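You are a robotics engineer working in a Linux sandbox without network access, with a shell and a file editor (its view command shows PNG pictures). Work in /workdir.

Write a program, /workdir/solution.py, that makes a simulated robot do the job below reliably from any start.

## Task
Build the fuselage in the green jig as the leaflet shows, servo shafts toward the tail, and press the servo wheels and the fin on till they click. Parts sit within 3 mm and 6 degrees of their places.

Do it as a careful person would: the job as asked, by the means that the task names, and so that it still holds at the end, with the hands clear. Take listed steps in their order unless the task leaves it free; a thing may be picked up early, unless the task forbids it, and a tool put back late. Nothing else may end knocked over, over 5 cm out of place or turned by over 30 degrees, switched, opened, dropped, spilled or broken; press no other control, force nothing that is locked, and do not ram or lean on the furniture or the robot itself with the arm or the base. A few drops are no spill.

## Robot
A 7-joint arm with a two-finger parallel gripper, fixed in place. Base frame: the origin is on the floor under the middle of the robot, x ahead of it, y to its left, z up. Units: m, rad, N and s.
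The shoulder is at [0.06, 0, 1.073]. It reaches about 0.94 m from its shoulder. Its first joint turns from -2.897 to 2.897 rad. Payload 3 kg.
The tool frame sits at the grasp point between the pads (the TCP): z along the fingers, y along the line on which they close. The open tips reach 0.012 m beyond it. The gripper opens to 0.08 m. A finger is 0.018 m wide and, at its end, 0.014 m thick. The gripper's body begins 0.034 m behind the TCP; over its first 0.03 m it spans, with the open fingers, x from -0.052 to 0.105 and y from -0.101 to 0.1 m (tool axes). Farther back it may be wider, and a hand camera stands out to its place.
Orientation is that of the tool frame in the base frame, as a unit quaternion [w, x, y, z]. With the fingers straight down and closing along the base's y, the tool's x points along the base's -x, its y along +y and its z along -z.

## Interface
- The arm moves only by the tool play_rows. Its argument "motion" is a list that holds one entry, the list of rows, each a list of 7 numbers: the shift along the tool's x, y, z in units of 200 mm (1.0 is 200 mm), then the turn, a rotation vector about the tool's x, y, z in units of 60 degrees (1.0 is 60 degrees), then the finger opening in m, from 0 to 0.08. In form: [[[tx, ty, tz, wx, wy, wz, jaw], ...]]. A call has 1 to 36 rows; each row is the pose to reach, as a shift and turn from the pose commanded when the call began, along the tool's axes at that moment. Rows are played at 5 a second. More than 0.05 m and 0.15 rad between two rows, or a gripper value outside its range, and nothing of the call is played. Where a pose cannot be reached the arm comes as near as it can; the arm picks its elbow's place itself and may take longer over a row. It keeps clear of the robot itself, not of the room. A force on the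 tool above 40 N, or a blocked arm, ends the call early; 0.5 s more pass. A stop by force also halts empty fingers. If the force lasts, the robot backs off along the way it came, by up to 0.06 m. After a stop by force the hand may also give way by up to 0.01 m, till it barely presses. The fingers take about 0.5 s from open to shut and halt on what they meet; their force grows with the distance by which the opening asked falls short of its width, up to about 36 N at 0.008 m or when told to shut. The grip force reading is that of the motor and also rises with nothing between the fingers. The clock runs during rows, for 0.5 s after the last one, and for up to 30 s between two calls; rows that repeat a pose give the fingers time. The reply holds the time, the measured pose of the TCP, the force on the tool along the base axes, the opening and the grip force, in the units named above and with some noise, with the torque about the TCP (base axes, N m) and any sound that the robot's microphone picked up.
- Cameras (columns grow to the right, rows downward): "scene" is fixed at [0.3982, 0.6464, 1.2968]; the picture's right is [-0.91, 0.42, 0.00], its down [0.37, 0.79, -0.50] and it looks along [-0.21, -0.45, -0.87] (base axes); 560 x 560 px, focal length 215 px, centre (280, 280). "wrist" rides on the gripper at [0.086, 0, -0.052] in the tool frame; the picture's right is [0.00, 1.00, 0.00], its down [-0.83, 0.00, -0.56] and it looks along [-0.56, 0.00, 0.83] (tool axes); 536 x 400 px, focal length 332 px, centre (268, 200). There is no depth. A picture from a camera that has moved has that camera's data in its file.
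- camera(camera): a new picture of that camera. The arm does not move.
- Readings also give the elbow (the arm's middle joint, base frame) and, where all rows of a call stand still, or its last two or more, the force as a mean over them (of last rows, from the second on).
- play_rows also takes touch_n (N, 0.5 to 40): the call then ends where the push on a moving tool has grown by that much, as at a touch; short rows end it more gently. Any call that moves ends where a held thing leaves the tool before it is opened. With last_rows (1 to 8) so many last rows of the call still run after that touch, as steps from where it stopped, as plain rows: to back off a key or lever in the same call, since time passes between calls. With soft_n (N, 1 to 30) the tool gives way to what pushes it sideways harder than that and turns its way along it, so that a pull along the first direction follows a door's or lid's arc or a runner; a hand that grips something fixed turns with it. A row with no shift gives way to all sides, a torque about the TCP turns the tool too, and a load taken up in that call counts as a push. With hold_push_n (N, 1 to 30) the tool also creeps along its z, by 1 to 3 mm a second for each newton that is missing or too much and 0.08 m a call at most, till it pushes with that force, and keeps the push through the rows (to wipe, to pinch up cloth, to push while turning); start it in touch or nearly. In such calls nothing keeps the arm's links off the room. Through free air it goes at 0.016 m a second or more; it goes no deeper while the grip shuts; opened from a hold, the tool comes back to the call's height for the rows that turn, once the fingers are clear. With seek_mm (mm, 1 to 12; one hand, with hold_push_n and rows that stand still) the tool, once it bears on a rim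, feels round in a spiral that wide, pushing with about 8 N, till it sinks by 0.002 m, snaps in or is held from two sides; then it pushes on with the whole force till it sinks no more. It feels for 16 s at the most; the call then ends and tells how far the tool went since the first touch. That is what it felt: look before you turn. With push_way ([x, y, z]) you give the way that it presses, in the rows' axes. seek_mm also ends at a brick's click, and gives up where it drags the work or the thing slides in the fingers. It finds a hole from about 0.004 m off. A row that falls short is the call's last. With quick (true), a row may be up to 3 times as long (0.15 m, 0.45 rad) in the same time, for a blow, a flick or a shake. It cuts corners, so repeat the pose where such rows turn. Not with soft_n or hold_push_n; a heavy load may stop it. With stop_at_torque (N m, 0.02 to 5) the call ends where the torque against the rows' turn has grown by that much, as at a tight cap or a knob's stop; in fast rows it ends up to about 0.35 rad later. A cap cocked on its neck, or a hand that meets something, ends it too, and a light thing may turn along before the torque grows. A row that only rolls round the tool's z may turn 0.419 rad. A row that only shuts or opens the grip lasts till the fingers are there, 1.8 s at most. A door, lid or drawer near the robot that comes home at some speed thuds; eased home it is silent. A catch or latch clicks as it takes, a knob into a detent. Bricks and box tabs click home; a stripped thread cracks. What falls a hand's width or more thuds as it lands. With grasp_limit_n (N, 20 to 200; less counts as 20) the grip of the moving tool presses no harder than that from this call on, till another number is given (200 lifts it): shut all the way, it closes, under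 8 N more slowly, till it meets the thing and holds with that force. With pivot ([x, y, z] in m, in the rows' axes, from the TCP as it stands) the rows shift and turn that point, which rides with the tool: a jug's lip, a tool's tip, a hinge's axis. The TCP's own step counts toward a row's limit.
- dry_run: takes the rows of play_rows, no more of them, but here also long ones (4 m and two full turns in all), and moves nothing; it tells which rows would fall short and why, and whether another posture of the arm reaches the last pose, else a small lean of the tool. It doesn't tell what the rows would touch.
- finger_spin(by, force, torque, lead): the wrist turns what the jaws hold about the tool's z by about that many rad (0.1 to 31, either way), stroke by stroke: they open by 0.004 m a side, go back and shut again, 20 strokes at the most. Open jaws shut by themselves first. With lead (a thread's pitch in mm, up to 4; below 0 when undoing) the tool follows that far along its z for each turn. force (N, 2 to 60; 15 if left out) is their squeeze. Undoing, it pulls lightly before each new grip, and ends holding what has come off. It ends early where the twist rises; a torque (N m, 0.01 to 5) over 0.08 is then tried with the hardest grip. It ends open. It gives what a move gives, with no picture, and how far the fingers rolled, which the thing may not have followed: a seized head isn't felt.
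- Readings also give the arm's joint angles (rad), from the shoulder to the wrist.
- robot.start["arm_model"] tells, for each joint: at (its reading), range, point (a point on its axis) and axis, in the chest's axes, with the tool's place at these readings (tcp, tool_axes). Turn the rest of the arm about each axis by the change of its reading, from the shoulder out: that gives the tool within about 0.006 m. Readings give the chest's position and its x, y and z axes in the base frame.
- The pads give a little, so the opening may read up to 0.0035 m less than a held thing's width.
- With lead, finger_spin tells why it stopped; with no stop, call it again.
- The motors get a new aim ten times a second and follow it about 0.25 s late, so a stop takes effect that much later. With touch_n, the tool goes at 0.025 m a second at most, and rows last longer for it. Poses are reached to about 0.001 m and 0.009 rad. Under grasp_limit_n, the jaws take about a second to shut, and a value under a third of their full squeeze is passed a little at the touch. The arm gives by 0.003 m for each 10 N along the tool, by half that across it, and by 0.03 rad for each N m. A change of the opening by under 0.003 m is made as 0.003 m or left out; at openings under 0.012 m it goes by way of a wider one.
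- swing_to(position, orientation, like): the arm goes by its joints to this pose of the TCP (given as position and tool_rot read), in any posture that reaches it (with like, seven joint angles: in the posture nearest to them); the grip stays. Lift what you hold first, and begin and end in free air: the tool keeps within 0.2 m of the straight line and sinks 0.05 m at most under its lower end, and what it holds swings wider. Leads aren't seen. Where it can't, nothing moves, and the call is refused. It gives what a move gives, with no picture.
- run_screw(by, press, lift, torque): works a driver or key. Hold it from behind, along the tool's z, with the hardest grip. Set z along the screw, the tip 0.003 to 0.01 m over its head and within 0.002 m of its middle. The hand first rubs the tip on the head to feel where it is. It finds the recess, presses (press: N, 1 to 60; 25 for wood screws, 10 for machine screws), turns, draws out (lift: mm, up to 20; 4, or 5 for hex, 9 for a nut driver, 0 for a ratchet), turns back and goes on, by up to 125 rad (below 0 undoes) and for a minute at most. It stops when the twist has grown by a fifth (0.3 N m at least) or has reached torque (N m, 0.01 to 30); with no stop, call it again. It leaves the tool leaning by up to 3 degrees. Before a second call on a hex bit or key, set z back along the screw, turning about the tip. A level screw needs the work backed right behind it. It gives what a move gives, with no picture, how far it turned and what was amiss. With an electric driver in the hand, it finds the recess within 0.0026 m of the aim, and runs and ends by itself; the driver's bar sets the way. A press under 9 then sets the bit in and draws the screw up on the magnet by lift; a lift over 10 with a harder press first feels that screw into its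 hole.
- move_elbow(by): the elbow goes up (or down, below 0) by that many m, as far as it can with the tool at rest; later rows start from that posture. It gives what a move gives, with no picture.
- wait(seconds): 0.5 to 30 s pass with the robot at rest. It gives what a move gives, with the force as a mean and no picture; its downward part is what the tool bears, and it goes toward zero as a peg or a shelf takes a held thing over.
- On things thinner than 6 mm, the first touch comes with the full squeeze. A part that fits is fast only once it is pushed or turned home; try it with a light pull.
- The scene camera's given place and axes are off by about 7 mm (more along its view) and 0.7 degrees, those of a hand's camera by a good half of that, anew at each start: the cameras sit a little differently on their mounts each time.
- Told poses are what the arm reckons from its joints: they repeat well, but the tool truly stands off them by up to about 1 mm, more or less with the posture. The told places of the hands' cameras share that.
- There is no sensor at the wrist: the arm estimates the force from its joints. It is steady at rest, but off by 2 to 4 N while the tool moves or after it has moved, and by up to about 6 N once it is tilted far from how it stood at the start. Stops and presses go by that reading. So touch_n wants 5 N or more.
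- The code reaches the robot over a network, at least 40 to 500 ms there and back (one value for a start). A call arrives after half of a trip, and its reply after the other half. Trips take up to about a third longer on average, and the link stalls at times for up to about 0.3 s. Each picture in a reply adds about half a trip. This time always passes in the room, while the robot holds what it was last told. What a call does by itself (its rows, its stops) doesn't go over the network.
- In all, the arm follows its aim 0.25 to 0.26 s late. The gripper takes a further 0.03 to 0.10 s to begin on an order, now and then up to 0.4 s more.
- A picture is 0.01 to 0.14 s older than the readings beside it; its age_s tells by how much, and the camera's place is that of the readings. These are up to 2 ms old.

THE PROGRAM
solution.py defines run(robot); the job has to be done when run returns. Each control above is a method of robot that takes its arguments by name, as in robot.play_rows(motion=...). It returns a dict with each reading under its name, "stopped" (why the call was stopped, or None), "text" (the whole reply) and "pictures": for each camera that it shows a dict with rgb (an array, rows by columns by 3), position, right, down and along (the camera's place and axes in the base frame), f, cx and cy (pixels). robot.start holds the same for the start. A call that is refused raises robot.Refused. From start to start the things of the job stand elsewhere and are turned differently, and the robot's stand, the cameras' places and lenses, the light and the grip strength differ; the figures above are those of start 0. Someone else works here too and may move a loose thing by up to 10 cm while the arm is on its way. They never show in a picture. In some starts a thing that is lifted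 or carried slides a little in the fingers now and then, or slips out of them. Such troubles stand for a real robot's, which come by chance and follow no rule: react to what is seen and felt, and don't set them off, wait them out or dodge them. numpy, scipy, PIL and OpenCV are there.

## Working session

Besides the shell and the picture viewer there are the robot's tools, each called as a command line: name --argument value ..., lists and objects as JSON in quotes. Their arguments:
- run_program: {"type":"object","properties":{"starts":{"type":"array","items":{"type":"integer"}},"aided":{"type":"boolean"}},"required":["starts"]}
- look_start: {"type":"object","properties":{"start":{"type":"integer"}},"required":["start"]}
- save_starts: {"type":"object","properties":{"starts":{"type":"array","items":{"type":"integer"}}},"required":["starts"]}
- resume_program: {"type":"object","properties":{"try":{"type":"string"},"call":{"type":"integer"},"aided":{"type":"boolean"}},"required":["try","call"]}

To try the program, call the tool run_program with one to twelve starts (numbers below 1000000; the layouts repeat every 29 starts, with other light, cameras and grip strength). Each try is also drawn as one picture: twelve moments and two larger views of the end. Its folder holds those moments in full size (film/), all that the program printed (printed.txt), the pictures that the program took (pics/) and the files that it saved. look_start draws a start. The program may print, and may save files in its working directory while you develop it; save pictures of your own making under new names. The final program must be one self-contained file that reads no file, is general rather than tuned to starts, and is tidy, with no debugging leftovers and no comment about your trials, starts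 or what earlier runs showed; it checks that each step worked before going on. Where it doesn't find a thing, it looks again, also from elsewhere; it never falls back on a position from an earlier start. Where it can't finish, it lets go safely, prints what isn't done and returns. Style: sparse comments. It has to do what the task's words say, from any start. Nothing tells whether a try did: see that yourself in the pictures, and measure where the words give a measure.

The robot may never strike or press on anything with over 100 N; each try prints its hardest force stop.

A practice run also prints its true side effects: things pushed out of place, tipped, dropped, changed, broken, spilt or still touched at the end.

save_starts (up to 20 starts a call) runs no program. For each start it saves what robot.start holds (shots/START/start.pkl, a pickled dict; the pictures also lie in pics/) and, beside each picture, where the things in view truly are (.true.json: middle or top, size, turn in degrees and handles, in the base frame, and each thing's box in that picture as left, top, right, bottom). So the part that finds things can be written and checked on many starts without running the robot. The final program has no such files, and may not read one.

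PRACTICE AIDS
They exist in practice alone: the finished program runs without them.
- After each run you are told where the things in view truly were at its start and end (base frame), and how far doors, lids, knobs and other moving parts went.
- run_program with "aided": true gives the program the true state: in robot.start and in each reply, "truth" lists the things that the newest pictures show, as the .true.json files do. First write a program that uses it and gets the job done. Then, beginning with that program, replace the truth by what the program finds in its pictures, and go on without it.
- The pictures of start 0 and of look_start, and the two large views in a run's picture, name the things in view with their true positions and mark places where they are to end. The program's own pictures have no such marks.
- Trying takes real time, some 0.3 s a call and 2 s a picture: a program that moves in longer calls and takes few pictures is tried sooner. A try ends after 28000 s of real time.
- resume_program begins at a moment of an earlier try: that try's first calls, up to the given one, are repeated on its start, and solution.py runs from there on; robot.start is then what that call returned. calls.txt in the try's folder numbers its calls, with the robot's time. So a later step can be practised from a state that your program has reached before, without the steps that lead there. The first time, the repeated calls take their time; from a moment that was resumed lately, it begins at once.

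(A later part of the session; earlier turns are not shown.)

```bash
cd /workdir && cat src/i_build.py src/z_dev.py
```

```text
# ---------------------------------------------------------------- building

def in_hand(shape, tool, grasped, clues, others):
    """Where a held shape is, and whether it has slid since it was grasped."""
    def sighting(T, sink=0.3, pitch=0.4):
        return Sighting(shape, T, clues, others, tool_prior(inv(tool) @ T, (0.3, 0.6, sink), (0.5, pitch, 0.5)), (6, 4, 2.5))

    def slides(pitches):
        poses = np.array([shift(*-drop * upward(tool)) @ tool @ turn(EY, pitch) @ grasped
                          for drop in np.arange(-6, 30) for pitch in pitches])
        return poses[np.argsort(-Scorer(shape, clues, 0.7, 1500)(poses))[:4]]

    firm = sighting(tool @ grasped)
    slid = max((sighting(T, 1) for T in slides([0])), key=lambda s: s.quality)
    log('  firm', firm.edges, firm.colours, 'slid', slid.edges, slid.colours, apart(firm.pose, slid.pose)[0])  # dev
    if slid.edges > firm.edges + 0.1 and slid.colours > firm.colours - 0.1:
        firm = slid
    if firm.edges < 0.35:
        slid = max((sighting(T, 1, 2) for T in slides(range(-45, 46, 3))), key=lambda s: s.quality)
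        log('  pivot', slid.edges, slid.colours, apart(firm.pose, slid.pose))  # dev
        if slid.edges > firm.edges + 0.2:
            firm = slid
    return firm.pose, max(apart(tool @ grasped, firm.pose)) > 2


class Fitting:
    """The last few centimetres of the held part's way home."""

    def __init__(self, bench, way):
        self.bench, self.arm, self.part, self.way = bench, bench.arm, bench.held, way
        tree, self.bases = cKDTree(self.part.cloud(self.part.goal)), {}
        for base in bench.parts:
            if base.placed and base.name in self.part.rests_on:
                points = base.shape.cloud[tree.query(base.cloud(base.goal))[0] < 3]
                if len(points):
                    self.bases[base] = points.mean(0)

    def offsets(self):
        """How far the parts that hold this one are off their goals, where they hold it."""
        return np.array([apply(b.pose, p) - apply(b.goal, p) for b, p in self.bases.items()] or [np.zeros(3)])

    def short_of(self, distance):
        return shift(*self.offsets().mean(0) - distance * self.way) @ self.part.goal @ inv(self.bench.hold)

    def missing(self):
        return self.way @ (self.short_of(0) - self.bench.tool)[:3, 3]

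    def line_up(self):
        bench, travel = self.bench, self.part.travel
        for looks in range(5):
            if bench.sight(self.bases):
                bench.glide(shift(z=15) @ self.short_of(travel + 9))
            elif not bench.glide(self.short_of(travel + (2 if looks else 9))):
                bench.rise(15)
            elif looks:
                log('lined up', difference(self.short_of(travel + 2), bench.tool))  # dev
                return
        raise Trouble(f'the {self.part.name} cannot be lined up')

    def push(self, distance, force=9, pace=1.2):
        path = [self.short_of(d) for d in (self.missing() - 0.8, distance)]
        self.arm.follow([self.bench.told(T) for T in path], pace, touch_n=force)
        self.bench.mind_grip()
        log('pushed', self.missing(), self.arm.force, difference(self.short_of(0), self.bench.tool))  # dev

    def bear_down(self, force, **options):
        way = list(map(float, self.way @ self.bench.tool[:3, :3]))
        aim = self.arm.pose if options else self.bench.told(self.short_of(self.missing()))
        self.arm.play([aim] * 5, hold_push_n=force, push_way=way, **options)
        self.bench.mind_grip()
        log('bore', force, options, self.missing(), self.arm.force, difference(self.short_of(0), self.bench.tool))  # dev

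    def lower(self):
        short = 2.3 if self.part.clicks else 1.5
        self.push(-2.7)
        if self.missing() > short:
            self.bench.sight()
        if self.missing() > short:
            self.bear_down(10 if self.part.clicks else 12, seek_mm=3)
        return self.missing() <= max(short, min(self.part.travel - 5, 5))

    def press(self):
        """Pushes harder and harder till the part clicks, then eases off."""
        snaps, forces = self.arm.snaps, []
        down = self.lower()
        for force in (15, 20, 25, 30, 30) if down else ():
            if self.arm.snaps == snaps:
                self.bear_down(force)
                forces.append(force)
        for force in [*forces[-3::-2], 4]:
            self.bear_down(force)
        self.part.clicked = self.arm.snaps > snaps
        return down or self.part.clicked

    def thread(self):
        """Goes a little way into each hole and looks whether that has pushed the sides along."""
        for before, after in ((None, 68), (23, 10)):
            if before:
                self.push(before, pace=3)
                self.bench.sight(self.bases)
            earlier = self.offsets()
            self.push(after)
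            self.bench.sight(self.bases, 2.5)
            log('threaded', self.offsets() - earlier)  # dev
            if ((self.offsets() - earlier) @ self.way).max() > 3:
                return False
        self.push(self.offsets().mean(0) @ self.way)
        return self.missing() < 3

    def back_off(self):
        self.bench.glide(shift(*-self.way * (self.part.travel + 12 - self.missing())) @ self.bench.tool, 25)


class Builder(Bench):
    """Takes the parts one by one and puts them in their places."""

    def grasp(self, part, plan, views):
        self.arm.set_jaw(plan.openings[0])
        grasp = part.pose @ plan.twin @ plan.grip.tool
        self.travel(shift(*30 * upward(grasp)) @ grasp)
        view, others = self.look(), self.bodies(part)
        now = Sighting(part.shape, part.pose, self.clues([view], part), others, stiffness(0.7, 1))
        log('pre-grasp', now.edges, now.colours, difference(part.pose, now.pose))  # dev
        if now.quality < 0.35 and not np.allclose(part.doubted, grasp[:3, 3], atol=6):
            note('moved', self, [view], part)  # dev
            part.doubted = grasp[:3, 3]
            raise Trouble(f'the {part.name} has moved')
        part.pose = Fit(part.shape, part.pose, [*views, view], others, part.prior + stiffness(2, 2), (4, 2.5)).pose
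        note('pre-grasp', self, [view], part)  # dev
        grasp = part.pose @ plan.twin @ plan.grip.tool
        up = upward(grasp)
        low = self.room(part).gap([grasp], finger_points(plan.grip.width), 0)[0] < 2.5
        if not self.glide(shift(*18 * up) @ grasp):
            raise Trouble(f'the hand met something by the {part.name}')
        self.glide(shift(*-5 * low * up) @ grasp, 7 if low else 10, 2)
        x, _, z, _, pitch, _ = difference(self.tool, grasp)
        log('down', low, self.tool[2, 3], self.arm.force, difference(self.tool, grasp))  # dev
        if z > 2.5:
            raise Trouble(f'the fingers met something by the {part.name}')
        self.arm.set_jaw(0)
        self.arm.rest()
        log('gripped', self.arm.width, plan.grip.width, self.arm.force, difference(self.tool, grasp))  # dev
        if not max(plan.grip.width - 4, 0.7) < self.arm.width < plan.grip.width + 1.5:
            self.arm.set_jaw(plan.openings[0])
            raise Trouble(f'the grip on the {part.name} failed')
        self.held, self.held_width = part, self.arm.width
        self.hold = self.grasped = pose((x, 0, z), rotation(pitch * EY)) @ inv(plan.grip.tool)
        self.taken_from = self.tool @ self.hold

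    def pick(self, part, plan, views):
        self.grasp(part, plan, views)
        self.rise(25)

    def sight(self, bases=(), play=0.5):
        """Measures the held part in the hand, and those that it is to rest on. Tells whether it slid."""
        part, view = self.held, self.look()
        tool = self.tool
        part.pose, slid = in_hand(part.shape, tool, self.grasped, self.clues([view]), self.bodies())
        log('in hand', slid, adjoint(self.hold) @ difference(tool @ self.grasped, part.pose))  # dev
        self.hold = inv(tool) @ part.pose
        if slid:
            self.grasped = self.hold
        for base in bases:
            others = self.bodies(base) + [(part.shape, part.pose)]
            fit = Fit(base.shape, base.pose, [view], others, stiffness((0.5, play, 0.2), (0.6 * play, 0.3, 0.3)), (8 * play, 2.5))
            base.pose = fit.pose
            log('base', base.name, fit.score, difference(base.goal, base.pose))  # dev
        note('sight', self, [view], part)  # dev
        return slid

    def seat(self, part, plan):
        fitting = Fitting(self, part.way(plan.grip))
        insert = fitting.press if part.clicks else fitting.thread if part.axis == 1 else fitting.lower
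        self.travel(shift(z=25) @ fitting.short_of(part.travel + 9))
        for attempt in range(3):
            fitting.line_up()
            if insert():
                self.centre()
                return self.release(plan.openings[1])
            fitting.back_off()
        raise Trouble(f'the {part.name} does not go in')

    def centre(self):
        """Takes up the play that the held part, and all that it sits in, has in the jig."""
        for _ in range(2):
            middle = self.held.shape.middle
            off = (apply(self.held.goal, middle) - apply(self.tool @ self.hold, middle)) * (1, 1, 0)
            log('centre', off)  # dev
            if np.linalg.norm(off) < 0.8 or not self.glide(shift(*off) @ self.tool, 8, 1):
                return

    def release(self, opening):
        self.held.pose, self.held = self.tool @ self.hold, None
        self.arm.set_jaw(opening)
        self.rise(30)

    def set_down(self, plan):
        self.travel(shift(z=35) @ plan.target @ inv(self.hold))
        self.sight()
        self.glide(shift(z=12) @ plan.target @ inv(self.hold))
        self.glide(shift(z=-4) @ plan.target @ inv(self.hold), 6, 1.5)
        log('set down', difference(plan.target, self.tool @ self.hold))  # dev
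        part = self.held
        self.release(plan.openings[1])
        part.pose = levelled(part.shape, part.pose)

    def check(self, part):
        """Tells whether the part is seen in its place."""
        views = [self.look()]
        self.aim_camera(part.marks(part.goal), 160 + 0.35 * part.size, 0, 40, part)
        views.append(self.look())
        clues = self.clues(views, part)
        seen = Sighting(part.shape, part.pose, clues, self.bodies(part), stiffness(1.5, 2))
        part.pose = part.tidy(seen.pose)
        log('check', part.name, seen.edges, seen.colours, difference(part.goal, part.pose))  # dev
        note('check', self, views, part)  # dev
        return seen.found and part.within(2.2, 4)

    def nudge(self, part, views):
        """Shifts a part that sits a little off, without lifting it."""
        planner = Planner(self, part)
        holds = planner.holds(part.grips)
        if not holds:
            raise Trouble(f'the {part.name} cannot be gripped')
        grip, twin, cost, opening = min(holds, key=lambda hold: hold[2])
        self.grasp(part, Plan(grip, twin, part.goal, (opening, opening), cost), views)
        self.centre()
        self.release(opening)

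    def thumb(self, part):
        """Presses a part that has not clicked yet with the shut fingertips."""
        cloud = part.cloud()
        top = cloud[cloud[:, 2] > cloud[:, 2].max() - 1].mean(0)
        tools = np.array([shift(*top + TIP * EZ) @ turn(EZ, yaw) @ DOWN for yaw in range(0, 360, 45)])
        tool = tools[self.arm.kinematics.solve(self.told(tools))[1].argmin()]
        self.arm.set_jaw(0)
        self.travel(shift(z=8) @ tool)
        self.glide(shift(z=-4) @ tool, 8, 1.5)
        snaps = self.arm.snaps
        for force in (15, 20, 25, 30, 30):
            if self.arm.snaps == snaps:
                self.arm.play([self.told(shift(z=self.tool[2, 3] - tool[2, 3]) @ tool)] * 5, hold_push_n=force)
        self.arm.follow([self.told(shift(z=40) @ self.tool)], 8)
        part.clicked = self.arm.snaps > snaps

    def move_aside(self, part):
        views = self.inspect(part)
        plan = Planner(self, part).staging()
        if plan is None:
            raise Trouble(f'the {part.name} cannot be gripped')
        log('aside', part.name, plan.target, plan.grip.tool, plan.grip.width, plan.openings, plan.cost)  # dev
        self.pick(part, plan, views)
        self.set_down(plan)

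    def in_the_way(self, part):
        """The loose parts that lie on this one, or where an earlier part has to go."""
        below, blockers = Room([part.cloud()]), []
        for other in self.known(part):
            points = other.cloud()[::3]
            under = below.height(points, 1)
            covers = (under > 0).sum() > 3 and np.median((points[:, 2] - under)[under > 0]) > 0
            sites = [p.cloud(p.goal) for p in self.parts[:self.parts.index(other)] if not p.placed]
            high = [(site, points[points[:, 2] > site[:, 2].min() - 4]) for site in sites]
            if not other.placed and (covers or any(
                    (cKDTree(site[:, :2]).query(mine[:, :2])[0] < 6).any() for site, mine in high)):
                blockers.append(other)
        return blockers

    def advance(self, part):
        """One step toward having the part in its place."""
        blockers = self.in_the_way(part) if part.pose is not None else []
        if blockers:
            return self.move_aside(max(blockers, key=lambda p: p.cloud()[:, 2].min()))
        views = self.inspect(part)
        if part.within(5, 5) and abs(part.pose[2, 3] - part.goal[2, 3]) < 1.2 + part.clicks:
            if part.clicks and not part.clicked:
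                self.thumb(part)
            elif not part.within(2.2, 4) and (part.within(5, 4) or part.clicked):
                self.nudge(part, views)
            else:
                part.placed = part.within(2.2, 5)
            if part.within(5, 4) or part.placed or part.clicked:
                return
        plan = Planner(self, part).direct()
        if plan is None:
            return self.move_aside(part)
        log('plan', plan.grip.tool, plan.grip.width, plan.openings, plan.cost)  # dev
        self.pick(part, plan, views)
        self.seat(part, plan)
        part.placed = self.check(part) and part.clicked == part.clicks

    def recover(self):
        """Frees the hand after a step that went wrong. What it holds is parked, or put back where it was."""
        for attempt in range(3):
            try:
                if self.held:
                    grip, opening = Grip(inv(self.hold), self.held_width, 0), self.held_width + 14
                    back = Plan(grip, np.eye(4), self.taken_from, (opening, opening), 0)
                    self.set_down(attempt < 2 and Planner(self, self.held).parking([(grip, np.eye(4), 0, 0)]) or back)
                return self.rise(30)
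            except Trouble as trouble:
                log('TROUBLE again', trouble)  # dev
                continue
        if self.held:
            self.glide(shift(z=-self.tool[2, 3]) @ self.tool, 7, 3)
            self.release(self.held_width + 14)

    def review(self):
        """Looks over the whole fuselage and marks the parts that are out of place."""
        views = [self.register(*shot) for shot in self.tour(REVIEW)]
        for part in self.parts:
            seen = Sighting(part.shape, part.pose, best_views(self.clues(views, part), part.shape, part.pose),
                            self.bodies(part), stiffness(1, 1.5))
            part.pose = part.tidy(seen.pose)
            log('review', part.name, seen.edges, seen.colours, part.error())  # dev
        note('review', self, views, part)  # dev

    def build(self):
        if self.leaflet is None:
            self.take_stock(self.find_jig())
        for part in self.parts:
            for attempt in range(7):
                if part.placed:
                    break
                checkpoint(self, part)  # dev
                try:
                    self.advance(part)
                except Trouble as trouble:
                    log('TROUBLE', trouble)  # dev
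                    self.recover()
            if not part.placed:
                print('Not done:', part.name)
                break
        checkpoint(self, part)  # dev
        self.review()


def run(robot):
    builder = restore(robot) or Builder(robot)  # dev
    builder.build()
import os, pickle, time, glob
_ST = {'robot': None, 'pics': 0, 't0': time.time(), 'on': False}
def _fmt(a):
    if isinstance(a, np.ndarray) and a.shape == (4, 4):
        return '(%.1f %.1f %.1f|%.1f %.1f %.1f)' % (*a[:3, 3], *Rotation.from_matrix(a[:3, :3]).as_euler('ZYX', degrees=True))
    if isinstance(a, np.ndarray) and a.shape == (6,):
        return '[%.1f %.1f %.1f|%.1f %.1f %.1f]' % (*a[:3], *a[3:] / DEG)
    if isinstance(a, np.ndarray): return str(a.round(1).tolist())
    if isinstance(a, (float, np.floating)): return '%.2f' % a
    if isinstance(a, tuple): return '(' + ' '.join(map(_fmt, a)) + ')'
    return str(a).replace('\n', ' / ')
def log(*a):
    if _ST['on']:
        with open('log.txt', 'a') as f: f.write('%d %s\n' % (_ST['robot'].calls, ' '.join(map(_fmt, a))))
def note(label, bench, views, part):
    if not _ST['on']: return
    rec = dict(label=label, call=_ST['robot'].calls, part=bench.parts.index(part), leaflet=bench.leaflet, mount=bench.mount, jig=bench.jig,
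               poses=[p.pose for p in bench.parts], hold=bench.hold if bench.held else None, grasped=getattr(bench, 'grasped', None), tool=bench.tool,
               views=[(cv2.imencode('.png', v.rgb)[1], v.f, v.centre, v.camera, [T for s, T in v.hand]) for v in views])
    with open('notes.pkl', 'ab') as f: pickle.dump(rec, f)
class _Spy:
    def __init__(s, robot): s.r, s.calls, s.start, s.Refused, s.clock, s.truth = robot, 0, robot.start, robot.Refused, 0, None
    def __getattr__(s, name):
        def call(**k):
            s.calls += 1
            r = getattr(s.r, name)(**k); s.clock = r.get('clock', s.clock)
            if r.get('truth') is not None:
                with open('truth.pkl', 'ab') as f: pickle.dump((s.calls, r['truth']), f)
            why = (r.get('stopped') or '').split(':', 1)[-1].split(';')[0].strip()
            why = 'TOUCH' if 'as much as was asked' in why else why[:70]
            if why or r.get('heard'): log('!!', name, why, r.get('heard') or '')
            return r
        return call
def checkpoint(b, part):
    b.arm.rest()
    r = _ST['robot']
    log('=====', b.parts.index(part), part.name, 'clock', r.clock, 'cpu', time.process_time(), 'real', time.time() - _ST['t0'])
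    st = dict(calls=r.calls, clock=r.clock, pos=b.arm.pose, kin=dict(b.arm.kinematics.__dict__), jaw=b.arm.jaw,
              bench={k: getattr(b, k) for k in ('mount', 'jig', 'drift', 'leaflet')}, parts=[(p.pose, p.placed) for p in b.parts], clicked=[p.clicked for p in b.parts])
    pickle.dump(st, open('state%04d.pkl' % r.calls, 'wb'))
def restore(robot):
    spy = _ST['robot'] = _Spy(robot); _ST['on'] = True
    if robot.start.get('clock', 0) < 1: return Builder(spy)
    for f in sorted(glob.glob('/workdir/runs/*/state*.pkl'))[::-1]:
        st = pickle.load(open(f, 'rb'))
        if abs(st['clock'] - robot.start['clock']) < 1.0 and np.abs(st['pos'][:3, 3] - np.array(robot.start['position']) * 1000).max() < 0.35: break
    else: raise RuntimeError('no state')
    b = Builder.__new__(Builder); b.arm = Arm.__new__(Arm); b.arm.robot = spy; spy.calls = st['calls']
    b.arm.kinematics = Kinematics.__new__(Kinematics); b.arm.kinematics.__dict__.update(st['kin']); b.arm.snaps = 0; b.arm.read(robot.start); b.arm.jaw = st['jaw']
    b.__dict__.update(st['bench']); b.parts = kit(); b.held = b.hold = None
    for p, (T, placed) in zip(b.parts, st['parts']): p.pose, p.placed = T, placed
    for p, c in zip(b.parts, st.get('clicked', [p.placed for p in b.parts])): p.clicked = c
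    return b
```

```bash
cd /workdir && cat src/c_edges.py src/c_search.py
```

```text
# ---------------------------------------------------------------- pictures

class View:
    """A picture, the pose of its camera, and the bodies of the hand that show in it."""

    def __init__(self, picture, camera, hand=()):
        self.rgb = np.asarray(picture['rgb'])
        self.f = picture['f']
        self.centre = np.array([picture['cx'], picture['cy']]) - 0.5
        self.size = np.array(self.rgb.shape[1::-1])
        self.camera = camera
        self.hand = list(hand)
        self.smooth = cv2.GaussianBlur(self.rgb.astype(np.float32), (0, 0), 0.6)

    def project(self, points):
        c = (points - self.camera[:3, 3]) @ self.camera[:3, :3]
        return c[..., :2] / np.maximum(c[..., 2:], 1e-3) * self.f + self.centre

    def rays(self, pixels):
        flat = (np.asarray(pixels, float) - self.centre) / self.f
        return np.concatenate([flat, np.ones_like(flat[..., :1])], -1) @ self.camera[:3, :3].T

    def at_height(self, pixels, z):
        rays, eye = self.rays(pixels), self.camera[:3, 3]
        return eye + rays * (z - eye[2]) / np.minimum(rays[..., 2:], -1e-3)

    def inside(self, pixels, border=3):
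        return ((pixels > border) & (pixels < self.size - 1 - border)).all(-1)

    def visible(self, points, bodies, slack=0.4):
        """Which points are in the picture and not behind one of the (shape, pose) bodies."""
        pixels = self.project(points)
        shown = self.inside(pixels)
        for shape, T in [(s, self.camera @ T) for s, T in self.hand] + list(bodies):
            back = inv(T)
            eye, local = apply(back, self.camera[:3, 3]), apply(back, points)
            for prism in shape.prisms:
                outline = self.project(apply(T, prism.corners))
                near = shown & ((pixels >= outline.min(0)) & (pixels <= outline.max(0))).all(1)
                if near.any():
                    shown[near] = ~prism.hides(local[near], eye, slack)
        return shown


def sample(image, pixels):
    flat = pixels.reshape(len(pixels), -1, 2).astype(np.float32)
    values = cv2.remap(image, flat, None, cv2.INTER_LINEAR, borderMode=cv2.BORDER_REPLICATE)
    return values.reshape(pixels.shape[:-1] + image.shape[2:])


def contours(shape, eye, creases=True):
    """The edge samples that face an eye: indices, points, and whether they are on the rim."""
    sight = unit(eye - shape.points)
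    d1, d2 = (shape.n1 * sight).sum(1), (shape.n2 * sight).sum(1)
    rim = (d1 > 0) != (d2 > 0)
    crease = (d1 > 0.08) & (d2 > 0.08) & (shape.bend < 0.87) & creases
    index = np.flatnonzero(rim | crease)
    rim, radius = rim[index], shape.radius[index, None]
    both = (shape.n1 + shape.n2)[index] / (1 + shape.bend[index, None])
    out = unit(np.cross(shape.tangent[index], sight[index]))
    out *= np.where((out * both).sum(1) < 0, -1, 1)[:, None]
    points = shape.points[index] + radius * (np.where(rim[:, None], out, unit(both)) - both)
    return index, points, out, rim


class Trace:
    """Where a body's edges should be in a view, and the steps in colour found near them."""

    def __init__(self, view, shape, T, others=(), most=700):
        self.view = view
        index, points, out, rim = contours(shape, apply(inv(T), view.camera[:3, 3]))
        placed = apply(T, points)
        pixels = view.project(placed)
        along = view.project(placed + shape.tangent[index] @ T[:3, :3].T * 0.1) - pixels
        keep = view.inside(pixels) & (np.linalg.norm(along, axis=1) * 10 * shape.length[index] > 1.5)
        self.stride = 1 + int(keep.sum() // (2 * most))
        keep &= np.arange(len(keep)) % self.stride == 0
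        keep[keep] = view.visible(placed[keep], [(shape, T), *others])
        self.index, self.points, self.rim = index[keep], points[keep], rim[keep]
        self.pixels, self.along = pixels[keep], unit(along[keep])
        self.normal = self.along @ np.array([[0, -1], [1, 0]])
        outward = view.project(placed[keep] + out[keep] @ T[:3, :3].T * 0.1) - self.pixels
        self.normal *= np.where((self.normal * outward).sum(1) < 0, -1, 1)[:, None]
        self.paint = shape.paint[self.index]
        self.weight = np.minimum(shape.share[self.index], 1) * np.where(self.rim, 1, 0.5)

    def __len__(self):
        return len(self.index)

    def search(self, reach, peaks=4):
        """Finds the clearest steps in colour across each edge sample."""
        offsets = np.arange(-reach - 1.5, reach + 1.6, 0.5)
        line = self.pixels[:, None] + offsets[:, None] * self.normal[:, None]
        left, mid, right = (sample(self.view.smooth, line + s * self.along[:, None]) for s in (-1.3, 0, 1.3))
        colour = (left + mid + right) / 3
        slope = np.linalg.norm(colour[:, 2:] - colour[:, :-2], axis=2)
        sideways = np.linalg.norm(left - right, axis=2)[:, 2:-2] / 2.6
        a, b, c = slope[:, :-2], slope[:, 1:-1], slope[:, 2:]
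        contrast = b / (colour[:, 2:-2].mean(2) + 25)
        strength = contrast ** 2 / (contrast ** 2 + 0.09 ** 2) * b ** 2 / (b ** 2 + 6 * sideways ** 2 + 4)
        strength *= (b > a) & (b >= c) & self.view.inside(line[:, 2:-2], 1)
        place = offsets[2:-2] + 0.25 * (a - c) / np.minimum(a + c - 2 * b, -1e-6)
        best = np.argsort(-strength * (1 + contrast) / (1 + (offsets[2:-2] / reach) ** 2), axis=1)[:, :peaks]
        self.found = np.clip(np.take_along_axis(place, best, 1), -reach - 1, reach + 1)
        self.strength = np.take_along_axis(strength, best, 1)

    def match(self, T, spread):
        """Per sample: the distance to the likeliest step, and how much it counts."""
        moved = ((self.view.project(apply(T, self.points)) - self.pixels) * self.normal).sum(1)
        gaps = self.found - moved[:, None]
        likely = self.strength * np.exp(-0.5 * (gaps / spread) ** 2)
        total = likely.sum(1)
        self.fit = likely.max(1)
        return (likely * gaps).sum(1) / (total + 1e-9), self.weight * total / (total + 0.25)

    def jacobian(self, T):
        """Pixels across each edge for a step of the body along its own axes."""
        to_camera = inv(self.view.camera) @ T
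        c = apply(to_camera, self.points)
        depth = c[:, 2:]
        gain = np.c_[self.normal, -(self.normal * c[:, :2] / depth).sum(1)] * self.view.f / depth
        gain = gain @ to_camera[:3, :3]
        return np.c_[gain, np.cross(self.points, gain)]


class Fit:
    """A body's pose, refined till its edges lie on those in the views."""

    def __init__(self, shape, guess, views, others=(), prior=None, reaches=(8, 4, 2.5), start=None):
        prior = stiffness(10, 10) if prior is None else prior
        self.pose = T = guess if start is None else start
        self.score, self.samples, self.information = 0.0, 0.0, np.zeros((6, 6))
        for reach in reaches:
            self.traces = [t for t in (Trace(v, shape, T, others) for v in views) if len(t) > 3]
            if not self.traces:
                return
            for trace in self.traces:
                trace.search(reach)
            for spread in np.geomspace(reach / 2, max(reach / 5, 0.6), 6):
                H, g = np.zeros((6, 6)), np.zeros(6)
                for trace in self.traces:
                    gap, weight = trace.match(T, spread)
                    J = trace.jacobian(T)
                    weighted = J.T * weight / (0.5 + spread) ** 2
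                    H += weighted @ J
                    g += weighted @ gap
                T = nudged(T, np.linalg.solve(H + prior, 1.3 * g + prior @ difference(T, guess)))
        for trace in self.traces:
            trace.match(T, 0.9)
        self.pose, self.information = T, H
        self.samples = sum(t.weight.sum() for t in self.traces)
        self.score = sum(t.weight @ t.fit for t in self.traces) / self.samples


# ---------------------------------------------------------------- looking for parts

# log of red over green, of blue over green, and of brightness, all against the table's
PAINTS = {'table': (0, 0, 0), 'paper': (0.02, -0.05, 0), 'green': (-0.24, -0.16, -0.55), 'floor': (0.14, -0.27, 0),
          'rack': (0.29, -0.4, -0.9), 'wood': (0.18, -0.3, -0.5), 'ply': (0.37, -0.53, -0.7),
          'dowel': (0.3, -0.5, -0.4), 'black': (0, 0.01, -1.35), 'grey': (-0.02, 0.02, -0.7),
          'white': (0.04, -0.03, -0.2), 'red': (1.2, -0.13, -0.85), 'navy': (-0.2, 0.3, -1.4),
          'blue': (-0.19, 0.53, -1.1), 'yellow': (0.23, -1.3, -0.8), 'burnt': (0.38, -0.33, -1.3)}
LABELS = {paint: k for k, paint in enumerate([*PAINTS, 'beyond', 'hand'])}
RANDOM = np.random.default_rng(0)


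class Clues:
    """A view at half size, compared with the bodies that are known to be in it."""

    def __init__(self, view, bodies):
        self.view = view
        small = cv2.resize(view.smooth, None, fx=0.5, fy=0.5, interpolation=cv2.INTER_AREA)
        self.labels = np.full(small.shape[:2], LABELS['beyond'], np.uint8)
        self.outlines = np.zeros_like(self.labels)
        self.add([(TABLE, np.eye(4)), (FIXTURES, np.eye(4)), *bodies])
        logs = np.log(small + 6)
        light = logs.mean(2)
        known = self.labels < len(PAINTS)
        expected = np.array([*PAINTS.values(), (0, 0, 0), (0, 0, 0)], np.float32)[self.labels]
        tones = np.dstack([logs[..., 0] - logs[..., 1], logs[..., 2] - logs[..., 1], light])
        plain = np.isin(self.labels, [LABELS[p] for p in ('table', 'green', 'floor')]) & (small.max(2) < 250)
        self.tones = tones - np.median((tones - expected)[plain if plain.sum() > 300 else ...].reshape(-1, 3), 0)
        self.noise = 0.9 / np.exp(light)
        shade = np.where(known, self.tones[..., 2] - expected[..., 2], -0.2)
        window = int(view.f * 22 / max(view.camera[2, 3], 100)) * 2 + 1
        self.tones[..., 2] -= (cv2.medianBlur(np.clip(shade * 50 + 170, 0, 255).astype(np.uint8), window) - 170.0) / 50
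        dx, dy = (cv2.Sobel(np.log(view.smooth + 20), -1, *way) / 8 for way in ((1, 0), (0, 1)))
        slant = np.dstack([(dy * dy - dx * dx).sum(2), -2 * (dx * dy).sum(2)])
        slant /= (np.linalg.norm(slant, axis=2) + 0.07 ** 2)[..., None]
        self.slant = cv2.resize(slant, None, fx=0.5, fy=0.5, interpolation=cv2.INTER_AREA)

    def add(self, bodies):
        view = self.view
        prisms = [(apply(T, p.corners)[:, 2].max(), p, T) for shape, T in bodies for p in shape.prisms]
        fingers = [(1e3, p, view.camera @ T) for shape, T in view.hand for p in shape.prisms]
        for _, prism, T in sorted(prisms, key=lambda entry: entry[0]) + fingers:
            faces = self.faces(prism, T)
            cv2.fillPoly(self.outlines, faces[:len(prism.rings)], 0, shift=2)
            for face in faces[len(prism.rings):]:
                cv2.fillPoly(self.labels, [face], LABELS[prism.side_paint], shift=2)
            cv2.fillPoly(self.labels, faces[:len(prism.rings)], LABELS[prism.paint], shift=2)
            cv2.polylines(self.outlines, faces, True, 1, 2, shift=2)
        self.maps = {}

    def faces(self, prism, T):
        """The rings of the near end, then the near sides, in quarters of the small picture's pixels."""
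        to_camera = inv(self.view.camera) @ T
        eye = inv(to_camera)[:3, 3] @ prism.axes
        near = prism.hi if eye[2] > prism.lo else prism.lo
        ends = [[prism.lift(corner, w) for corner in (prism.a, prism.b)] for w in (prism.lo, prism.hi)]
        sides = np.stack([*ends[0], *ends[1][::-1]], 1)[((eye[:2] - prism.a) * prism.normal).sum(1) > 0]
        polygons = [apply(to_camera, face) for face in [*(prism.lift(ring, near) for ring in prism.rings), *sides]]
        return [((c[:, :2] / c[:, 2:] * self.view.f + self.view.centre - 0.5) * 2).astype(np.int32)
                for c in map(in_front, polygons)]

    def density(self, paint):
        tone = np.array(PAINTS[paint], np.float32)
        depth = np.linalg.norm(tone[:2])
        u, v = tone[:2] / depth if depth else (1, 0)
        a, b, light = (self.tones - tone).transpose(2, 0, 1)
        gloss = 0.3 if paint in ('red', 'navy', 'blue', 'yellow') else 0.13
        base = 0.012 if paint == 'table' else 0.02
        spreads = (base + gloss * depth + self.noise, base + gloss * depth / 4 + self.noise,
                   0.16 if paint == 'table' else 0.25 if paint in ('rack', 'green', 'floor', 'paper') else 0.4)
        misfit = sum((x / s) ** 2 for x, s in zip((a * u + b * v, b * u - a * v, light), spreads))
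        return (1 + misfit / 6) ** -4.5 / (15 * spreads[0] * spreads[1] * spreads[2])

    def evidence(self, paint):
        """From -1 to 1: how much better the paint explains each pixel than what is known to be there."""
        if 'known' not in self.maps:
            known = np.zeros(self.labels.shape, np.float32)
            for name, label in LABELS.items():
                there = cv2.dilate((self.labels == label).astype(np.uint8), np.ones((3, 3), np.uint8))
                if name in PAINTS and there.any():
                    known = np.maximum(known, self.density(name) * there)
            self.maps['known'] = known
        if paint not in self.maps:
            own, known = self.density(paint), self.maps['known']
            trust = np.ones(len(LABELS), np.float32)
            trust[[LABELS['paper'], LABELS['beyond'], LABELS['hand']]] = 0.5, 0.3, 0
            self.maps[paint] = (own - known - 0.1) / (own + known + 0.2) * trust[self.labels]
        return self.maps[paint]

    def layers(self, paints, blur):
        """The paints' evidence and the unexplained edges, blurred by some mm, with an empty border."""
        fresh = np.where(self.labels == LABELS['hand'], 0, 1 - 0.6 * self.outlines)[..., None].astype(np.float32)
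        stack = np.dstack([*(self.evidence(p) for p in paints), self.slant * fresh])
        sigma = max(0.5, blur * self.view.f / 2 / max(self.view.camera[2, 3], 100))
        stack = cv2.GaussianBlur(stack, (0, 0), sigma)
        stack[..., -2:] *= 0.7 + 1.2 * sigma
        return np.pad(stack, ((1, 1), (1, 1), (0, 0)))


def in_front(polygon, near=20):
    """A polygon in a camera's axes, cut off where it comes too near."""
    ahead = polygon[:, 2] > near
    if ahead.all():
        return polygon
    kept = []
    for a, b in zip(polygon, np.roll(polygon, -1, 0)):
        kept += [a] if a[2] > near else []
        kept += [a + (b - a) * (near - a[2]) / (b[2] - a[2])] if (a[2] > near) != (b[2] > near) else []
    return np.array(kept or [(-1e3, 0, near)])


class Scorer:
    """Rates many poses of a shape at once by a few of its surface and edge points."""

    def __init__(self, shape, clues, blur, count):
        paints = sorted(set(shape.skin_paint))
        skin = RANDOM.choice(len(shape.skin), count)
        share = shape.share * np.where(shape.bend < 0.87, 1, 0.15)
        edge = RANDOM.choice(len(shape.points), count, p=share / share.sum())
        self.points = np.c_[np.vstack([shape.skin[skin], shape.points[edge]]), np.ones(2 * count)].T.astype(np.float32)
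        normals = np.vstack([shape.skin_normal[skin], shape.n1[edge], shape.n2[edge]])
        feet = np.vstack([shape.skin[skin], shape.points[edge], shape.points[edge]])
        self.planes = np.c_[normals, -(normals * feet).sum(1)].T.astype(np.float32)
        self.tangent = shape.tangent[edge].T.astype(np.float32)
        self.sharp = (shape.bend[edge] < 0.87) * np.float32(0.4)
        self.paint = np.searchsorted(paints, shape.skin_paint[skin])
        self.layers = [(c.view, c.layers(paints, blur)) for c in clues]
        self.middle, self.count = shape.middle, count

    def __call__(self, poses):
        total, views, n = np.zeros(len(poses)), np.zeros(len(poses)), self.count
        middles = place_all(poses, self.middle[None])[:, 0]
        for view, layers in self.layers:
            shown = np.flatnonzero(view.inside(view.project(middles), -40))
            to_camera = (inv(view.camera) @ poses[shown])[:, :3].astype(np.float32)
            x, y, z = (to_camera @ self.points).transpose(1, 0, 2)
            z = np.maximum(z, 20)
            x, y = x / z, y / z
            rows, columns, depth = layers.shape
            cell = (np.clip(y * (view.f / 2) + (view.centre[1] + 2.5) / 2, 0, rows - 1).astype(np.int32) * columns
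                    + np.clip(x * (view.f / 2) + (view.centre[0] + 2.5) / 2, 0, columns - 1).astype(np.int32)) * depth
            eye = -np.einsum('nij,ni->nj', to_camera[..., :3], to_camera[..., 3])
            facing = (eye @ self.planes[:3] + self.planes[3]) / np.linalg.norm(eye - self.middle, axis=1)[:, None]
            flat = layers.ravel()
            colour = flat[cell[:, :n] + self.paint]
            tx, ty, tz = (to_camera[..., :3] @ self.tangent).transpose(1, 0, 2)
            tx, ty = tx - x[:, n:] * tz, ty - y[:, n:] * tz
            slant = ((tx * tx - ty * ty) * flat[cell[:, n:] + depth - 2]
                     + 2 * tx * ty * flat[cell[:, n:] + depth - 1]) / (np.hypot(tx, ty) + 1e-6)
            one, other = facing[:, n:2 * n] > 0, facing[:, 2 * n:] > 0
            total[shown] += (4 * (colour * np.maximum(facing[:, :n], 0)).mean(1)
                             + 2.5 * (slant * ((one != other) + (one & other) * self.sharp)).mean(1))
            views[shown] += (colour != 0).mean(1)
        return total / (views + 0.7)


def proposals(shape, clues, count):
    """Random resting poses that put the shape over pixels of its own paint."""
    names, areas = np.unique(shape.skin_paint, return_counts=True)
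    paint = names[areas.argmax()]
    odds = [(np.maximum(cv2.blur(c.evidence(paint), (2, 2)) - 0.3, 0) + 0.01 * (1 - c.outlines) * (c.labels == 0)
             * np.linalg.norm(c.slant, axis=2) ** 2 + 1e-6).ravel() * (c.labels.ravel() < len(PAINTS)) for c in clues]
    source = RANDOM.choice(len(clues), count, p=unit(np.sqrt([float(o.sum()) + 1e-9 for o in odds])) ** 2)
    faces = np.array([(0, 0, 0)] * 9 + [(1, 0, 0), (-1, 0, 0)] * 2 + [(0, 1, 0), (0, -1, 0), (2, 0, 0)]) * math.pi / 2
    lean = RANDOM.normal(size=(count, 3)) * (0.4, 0.4, 0) * RANDOM.choice([0, 0, 0.3, 1], (count, 1))
    axes = (Rotation.from_rotvec(RANDOM.uniform(0, 2 * math.pi, (count, 1)) * EZ) * Rotation.from_rotvec(lean)
            * Rotation.from_rotvec(RANDOM.choice(faces, count))).as_matrix()
    poses = np.tile(np.eye(4), (count, 1, 1))
    poses[:, :3, :3] = axes
    rest = np.where(RANDOM.random(count) < 0.85, RANDOM.choice([0, 0, 4, 4, 8, 16], count), RANDOM.uniform(0, 80, count))
    poses[:, 2, 3] = rest - (axes[:, 2] @ shape.corners.T).min(1)
    spots = np.einsum('nij,nj->ni', axes, RANDOM.choice(shape.skin[shape.skin_paint == paint], count))
    for k, (clue, chance) in enumerate(zip(clues, odds)):
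        mine = source == k
        cells = np.searchsorted(np.cumsum(chance, dtype=float), RANDOM.random(mine.sum()) * chance.sum(dtype=float))
        pixels = np.c_[cells % clue.labels.shape[1], cells // clue.labels.shape[1]] * 2 + 0.5
        heights = (poses[mine, 2, 3] + spots[mine, 2])[:, None]
        poses[mine, :2, 3] = (clue.view.at_height(pixels, heights) - spots[mine])[:, :2]
    middles = place_all(poses, shape.middle[None])[:, 0, :2]
    return poses[((middles > TABLE.low[:2]) & (middles < TABLE.high[:2])).all(1)]


def climb(shape, poses, clues, level=False):
    """Improves the best of many poses by ever smaller random steps, and returns the few that lead."""
    half = (shape.high - shape.low) / 2
    arms = np.sqrt((half ** 2).sum() - half ** 2) + 4
    pace = min(6.0, 2.5 + half.max() / 20)
    scorer = Scorer(shape, clues, 0.6 * pace, 48)
    scores = scorer(poses)
    for k, (kept, tries, size) in enumerate([(120, 10, 1), (60, 14, 1), (36, 20, 0.8), (24, 24, 0.6), (16, 30, 0.45),
                                             (12, 36, 0.3), (8, 40, 0.2), (8, 40, 0.15)]):
        if k == 3:
            scorer = Scorer(shape, clues, 1.0, 150)
        poses = poses[np.argsort(-scores)[:kept]]
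        steps = RANDOM.normal(size=(len(poses), tries, 6)) * (RANDOM.random((len(poses), tries, 6)) < 0.5) * pace * size
        steps[:, 0] = 0
        steps = steps.reshape(-1, 6)
        children = np.repeat(poses, tries, 0)
        middles = place_all(children, shape.middle[None])[:, 0] + steps[:, :3] * (1, 1, 0.6 * (not level))
        if level:
            children[:, :3, :3] = Rotation.from_rotvec(steps[:, 5:] / arms[2] * EZ).as_matrix() @ children[:, :3, :3]
        else:
            children[:, :3, :3] = children[:, :3, :3] @ Rotation.from_rotvec(steps[:, 3:] / arms).as_matrix()
        children[:, :3, 3] = middles - children[:, :3, :3] @ shape.middle
        scores = scorer(children).reshape(-1, tries)
        poses, scores = children[np.arange(len(poses)) * tries + scores.argmax(1)], scores.max(1)
    order = np.argsort(-scores)
    return poses[order], scores[order]


CUBE_TURNS = [pose(axes=R) for R in Rotation.create_group('O').as_matrix()]


def agreement(shape, T, clues, others):
    """From -1 to 1: how well the colours in the views go with the shape at this pose."""
    picks = np.arange(0, len(shape.skin), 1 + len(shape.skin) // 500)
    points, normals, paints = apply(T, shape.skin[picks]), shape.skin_normal[picks] @ T[:3, :3].T, shape.skin_paint[picks]
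    total, area = 0.0, 1.0
    for clue in clues:
        facing = (unit(clue.view.camera[:3, 3] - points) * normals).sum(1)
        shown = facing > 0.25
        shown[shown] = clue.view.visible(points[shown], [(shape, T), *others])
        for paint in set(paints[shown]):
            mine = shown & (paints == paint)
            total += facing[mine] @ sample(clue.evidence(paint), clue.view.project(points[mine]) / 2 - 0.25)
            area += facing[mine].sum()
    return total / area


def best_views(clues, shape, T, count=4):
    """The views that show most of a body, and from nearest."""
    points = apply(T, shape.skin[::1 + len(shape.skin) // 40])

    def worth(clue):
        return clue.view.visible(points, []).mean() ** 2 / np.linalg.norm(clue.view.camera[:3, 3] - points.mean(0))

    return sorted([c for c in clues if worth(c) > 0], key=worth)[-count:]


class Sighting:
    """A pose of a shape, fitted to the views and rated by its edges and colours."""

    def __init__(self, shape, guess, clues, others, prior=None, reaches=(5, 3, 2.5)):
        fit = Fit(shape, guess, [c.view for c in clues], others, prior, reaches)
        self.pose, self.prior, self.edges = fit.pose, prior, fit.score
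        self.colours = agreement(shape, fit.pose, clues, others)
        self.quality = self.rank = self.edges + 0.4 * self.colours
        self.found = self.quality > 0.42


def tool_prior(hold, mm, degrees):
    """How well a body's pose is known, given in the axes of the frame that holds it."""
    carry = adjoint(hold)
    return carry.T @ stiffness(mm, degrees) @ carry


def levelled(shape, T):
    """The pose turned about the shape's middle so that it lies on its nearest face."""
    k = np.abs(T[2, :3]).argmax()
    up = T[:3, k] * np.sign(T[2, k])
    middle = apply(T, shape.middle)
    return pose(middle, rotation(unit(np.cross(up, EZ)) * math.acos(min(up[2], 1)))) @ shift(*-middle) @ T


def rested(shape, T, room):
    """The pose lying flat on what is under it, or None where that is not level ground."""
    T = levelled(shape, T)
    points = apply(T, shape.cloud)
    bottom = points[:, 2].min()
    ground = room.height(points[points[:, 2] < bottom + 0.5], 2)
    level = np.median(ground)
    return shift(z=level - bottom) @ T if abs(level - bottom) < 9 and (np.abs(ground - level) < 0.3).mean() > 0.55 else None


def settle(shape, guesses, clues, others, room):
    """The best sighting near one of the guesses. Lying flat and being upright count in its favour."""
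    sightings = []
    for guess in guesses:
        near = best_views(clues, shape, guess, 5)
        free = Sighting(shape, guess, near, others, stiffness(3, 8))
        lowest = apply(free.pose, shape.corners)[:, 2].min()
        free.rank = free.quality + 0.03 * min(lowest + 1.5, 0)
        sightings.append(free)
        flat = rested(shape, free.pose, room) if (shape.high - shape.low).max() < 90 else None
        if flat is not None:
            prior = tool_prior(pose(axes=flat[:3, :3]), (3, 3, 0.12), (0.25, 0.25, 8))
            sightings.append(Sighting(shape, flat, near, others, prior, (8, 4, 2.5)))
            sightings[-1].rank = sightings[-1].quality + 0.07
    return max(sightings, key=lambda s: s.rank + 0.03 * s.pose[2, 2])


def search(shape, clues, others, room, hints=()):
    """The best sighting of a shape anywhere in the views."""
    poses, _ = climb(shape, np.array([*proposals(shape, clues, 5000), *hints] or [np.eye(4)]), clues)
    about = [shift(*shape.middle) @ R @ shift(*-shape.middle) for R in CUBE_TURNS]
    near = best_views(clues, shape, poses[0], 5)
    turned = np.array([poses[0] @ R for R in about])
    upright, _ = climb(shape, turned[turned[:, 2, 2] > 0.5], near)
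    turned, _ = climb(shape, turned, near)
    leaders = []
    for T in [*hints, *turned[:3], upright[0], *poses[:3]]:
        if all(max(apart(T, other)) > 3 for other in leaders):
            leaders.append(T)
    return settle(shape, leaders, clues, others, room)
```

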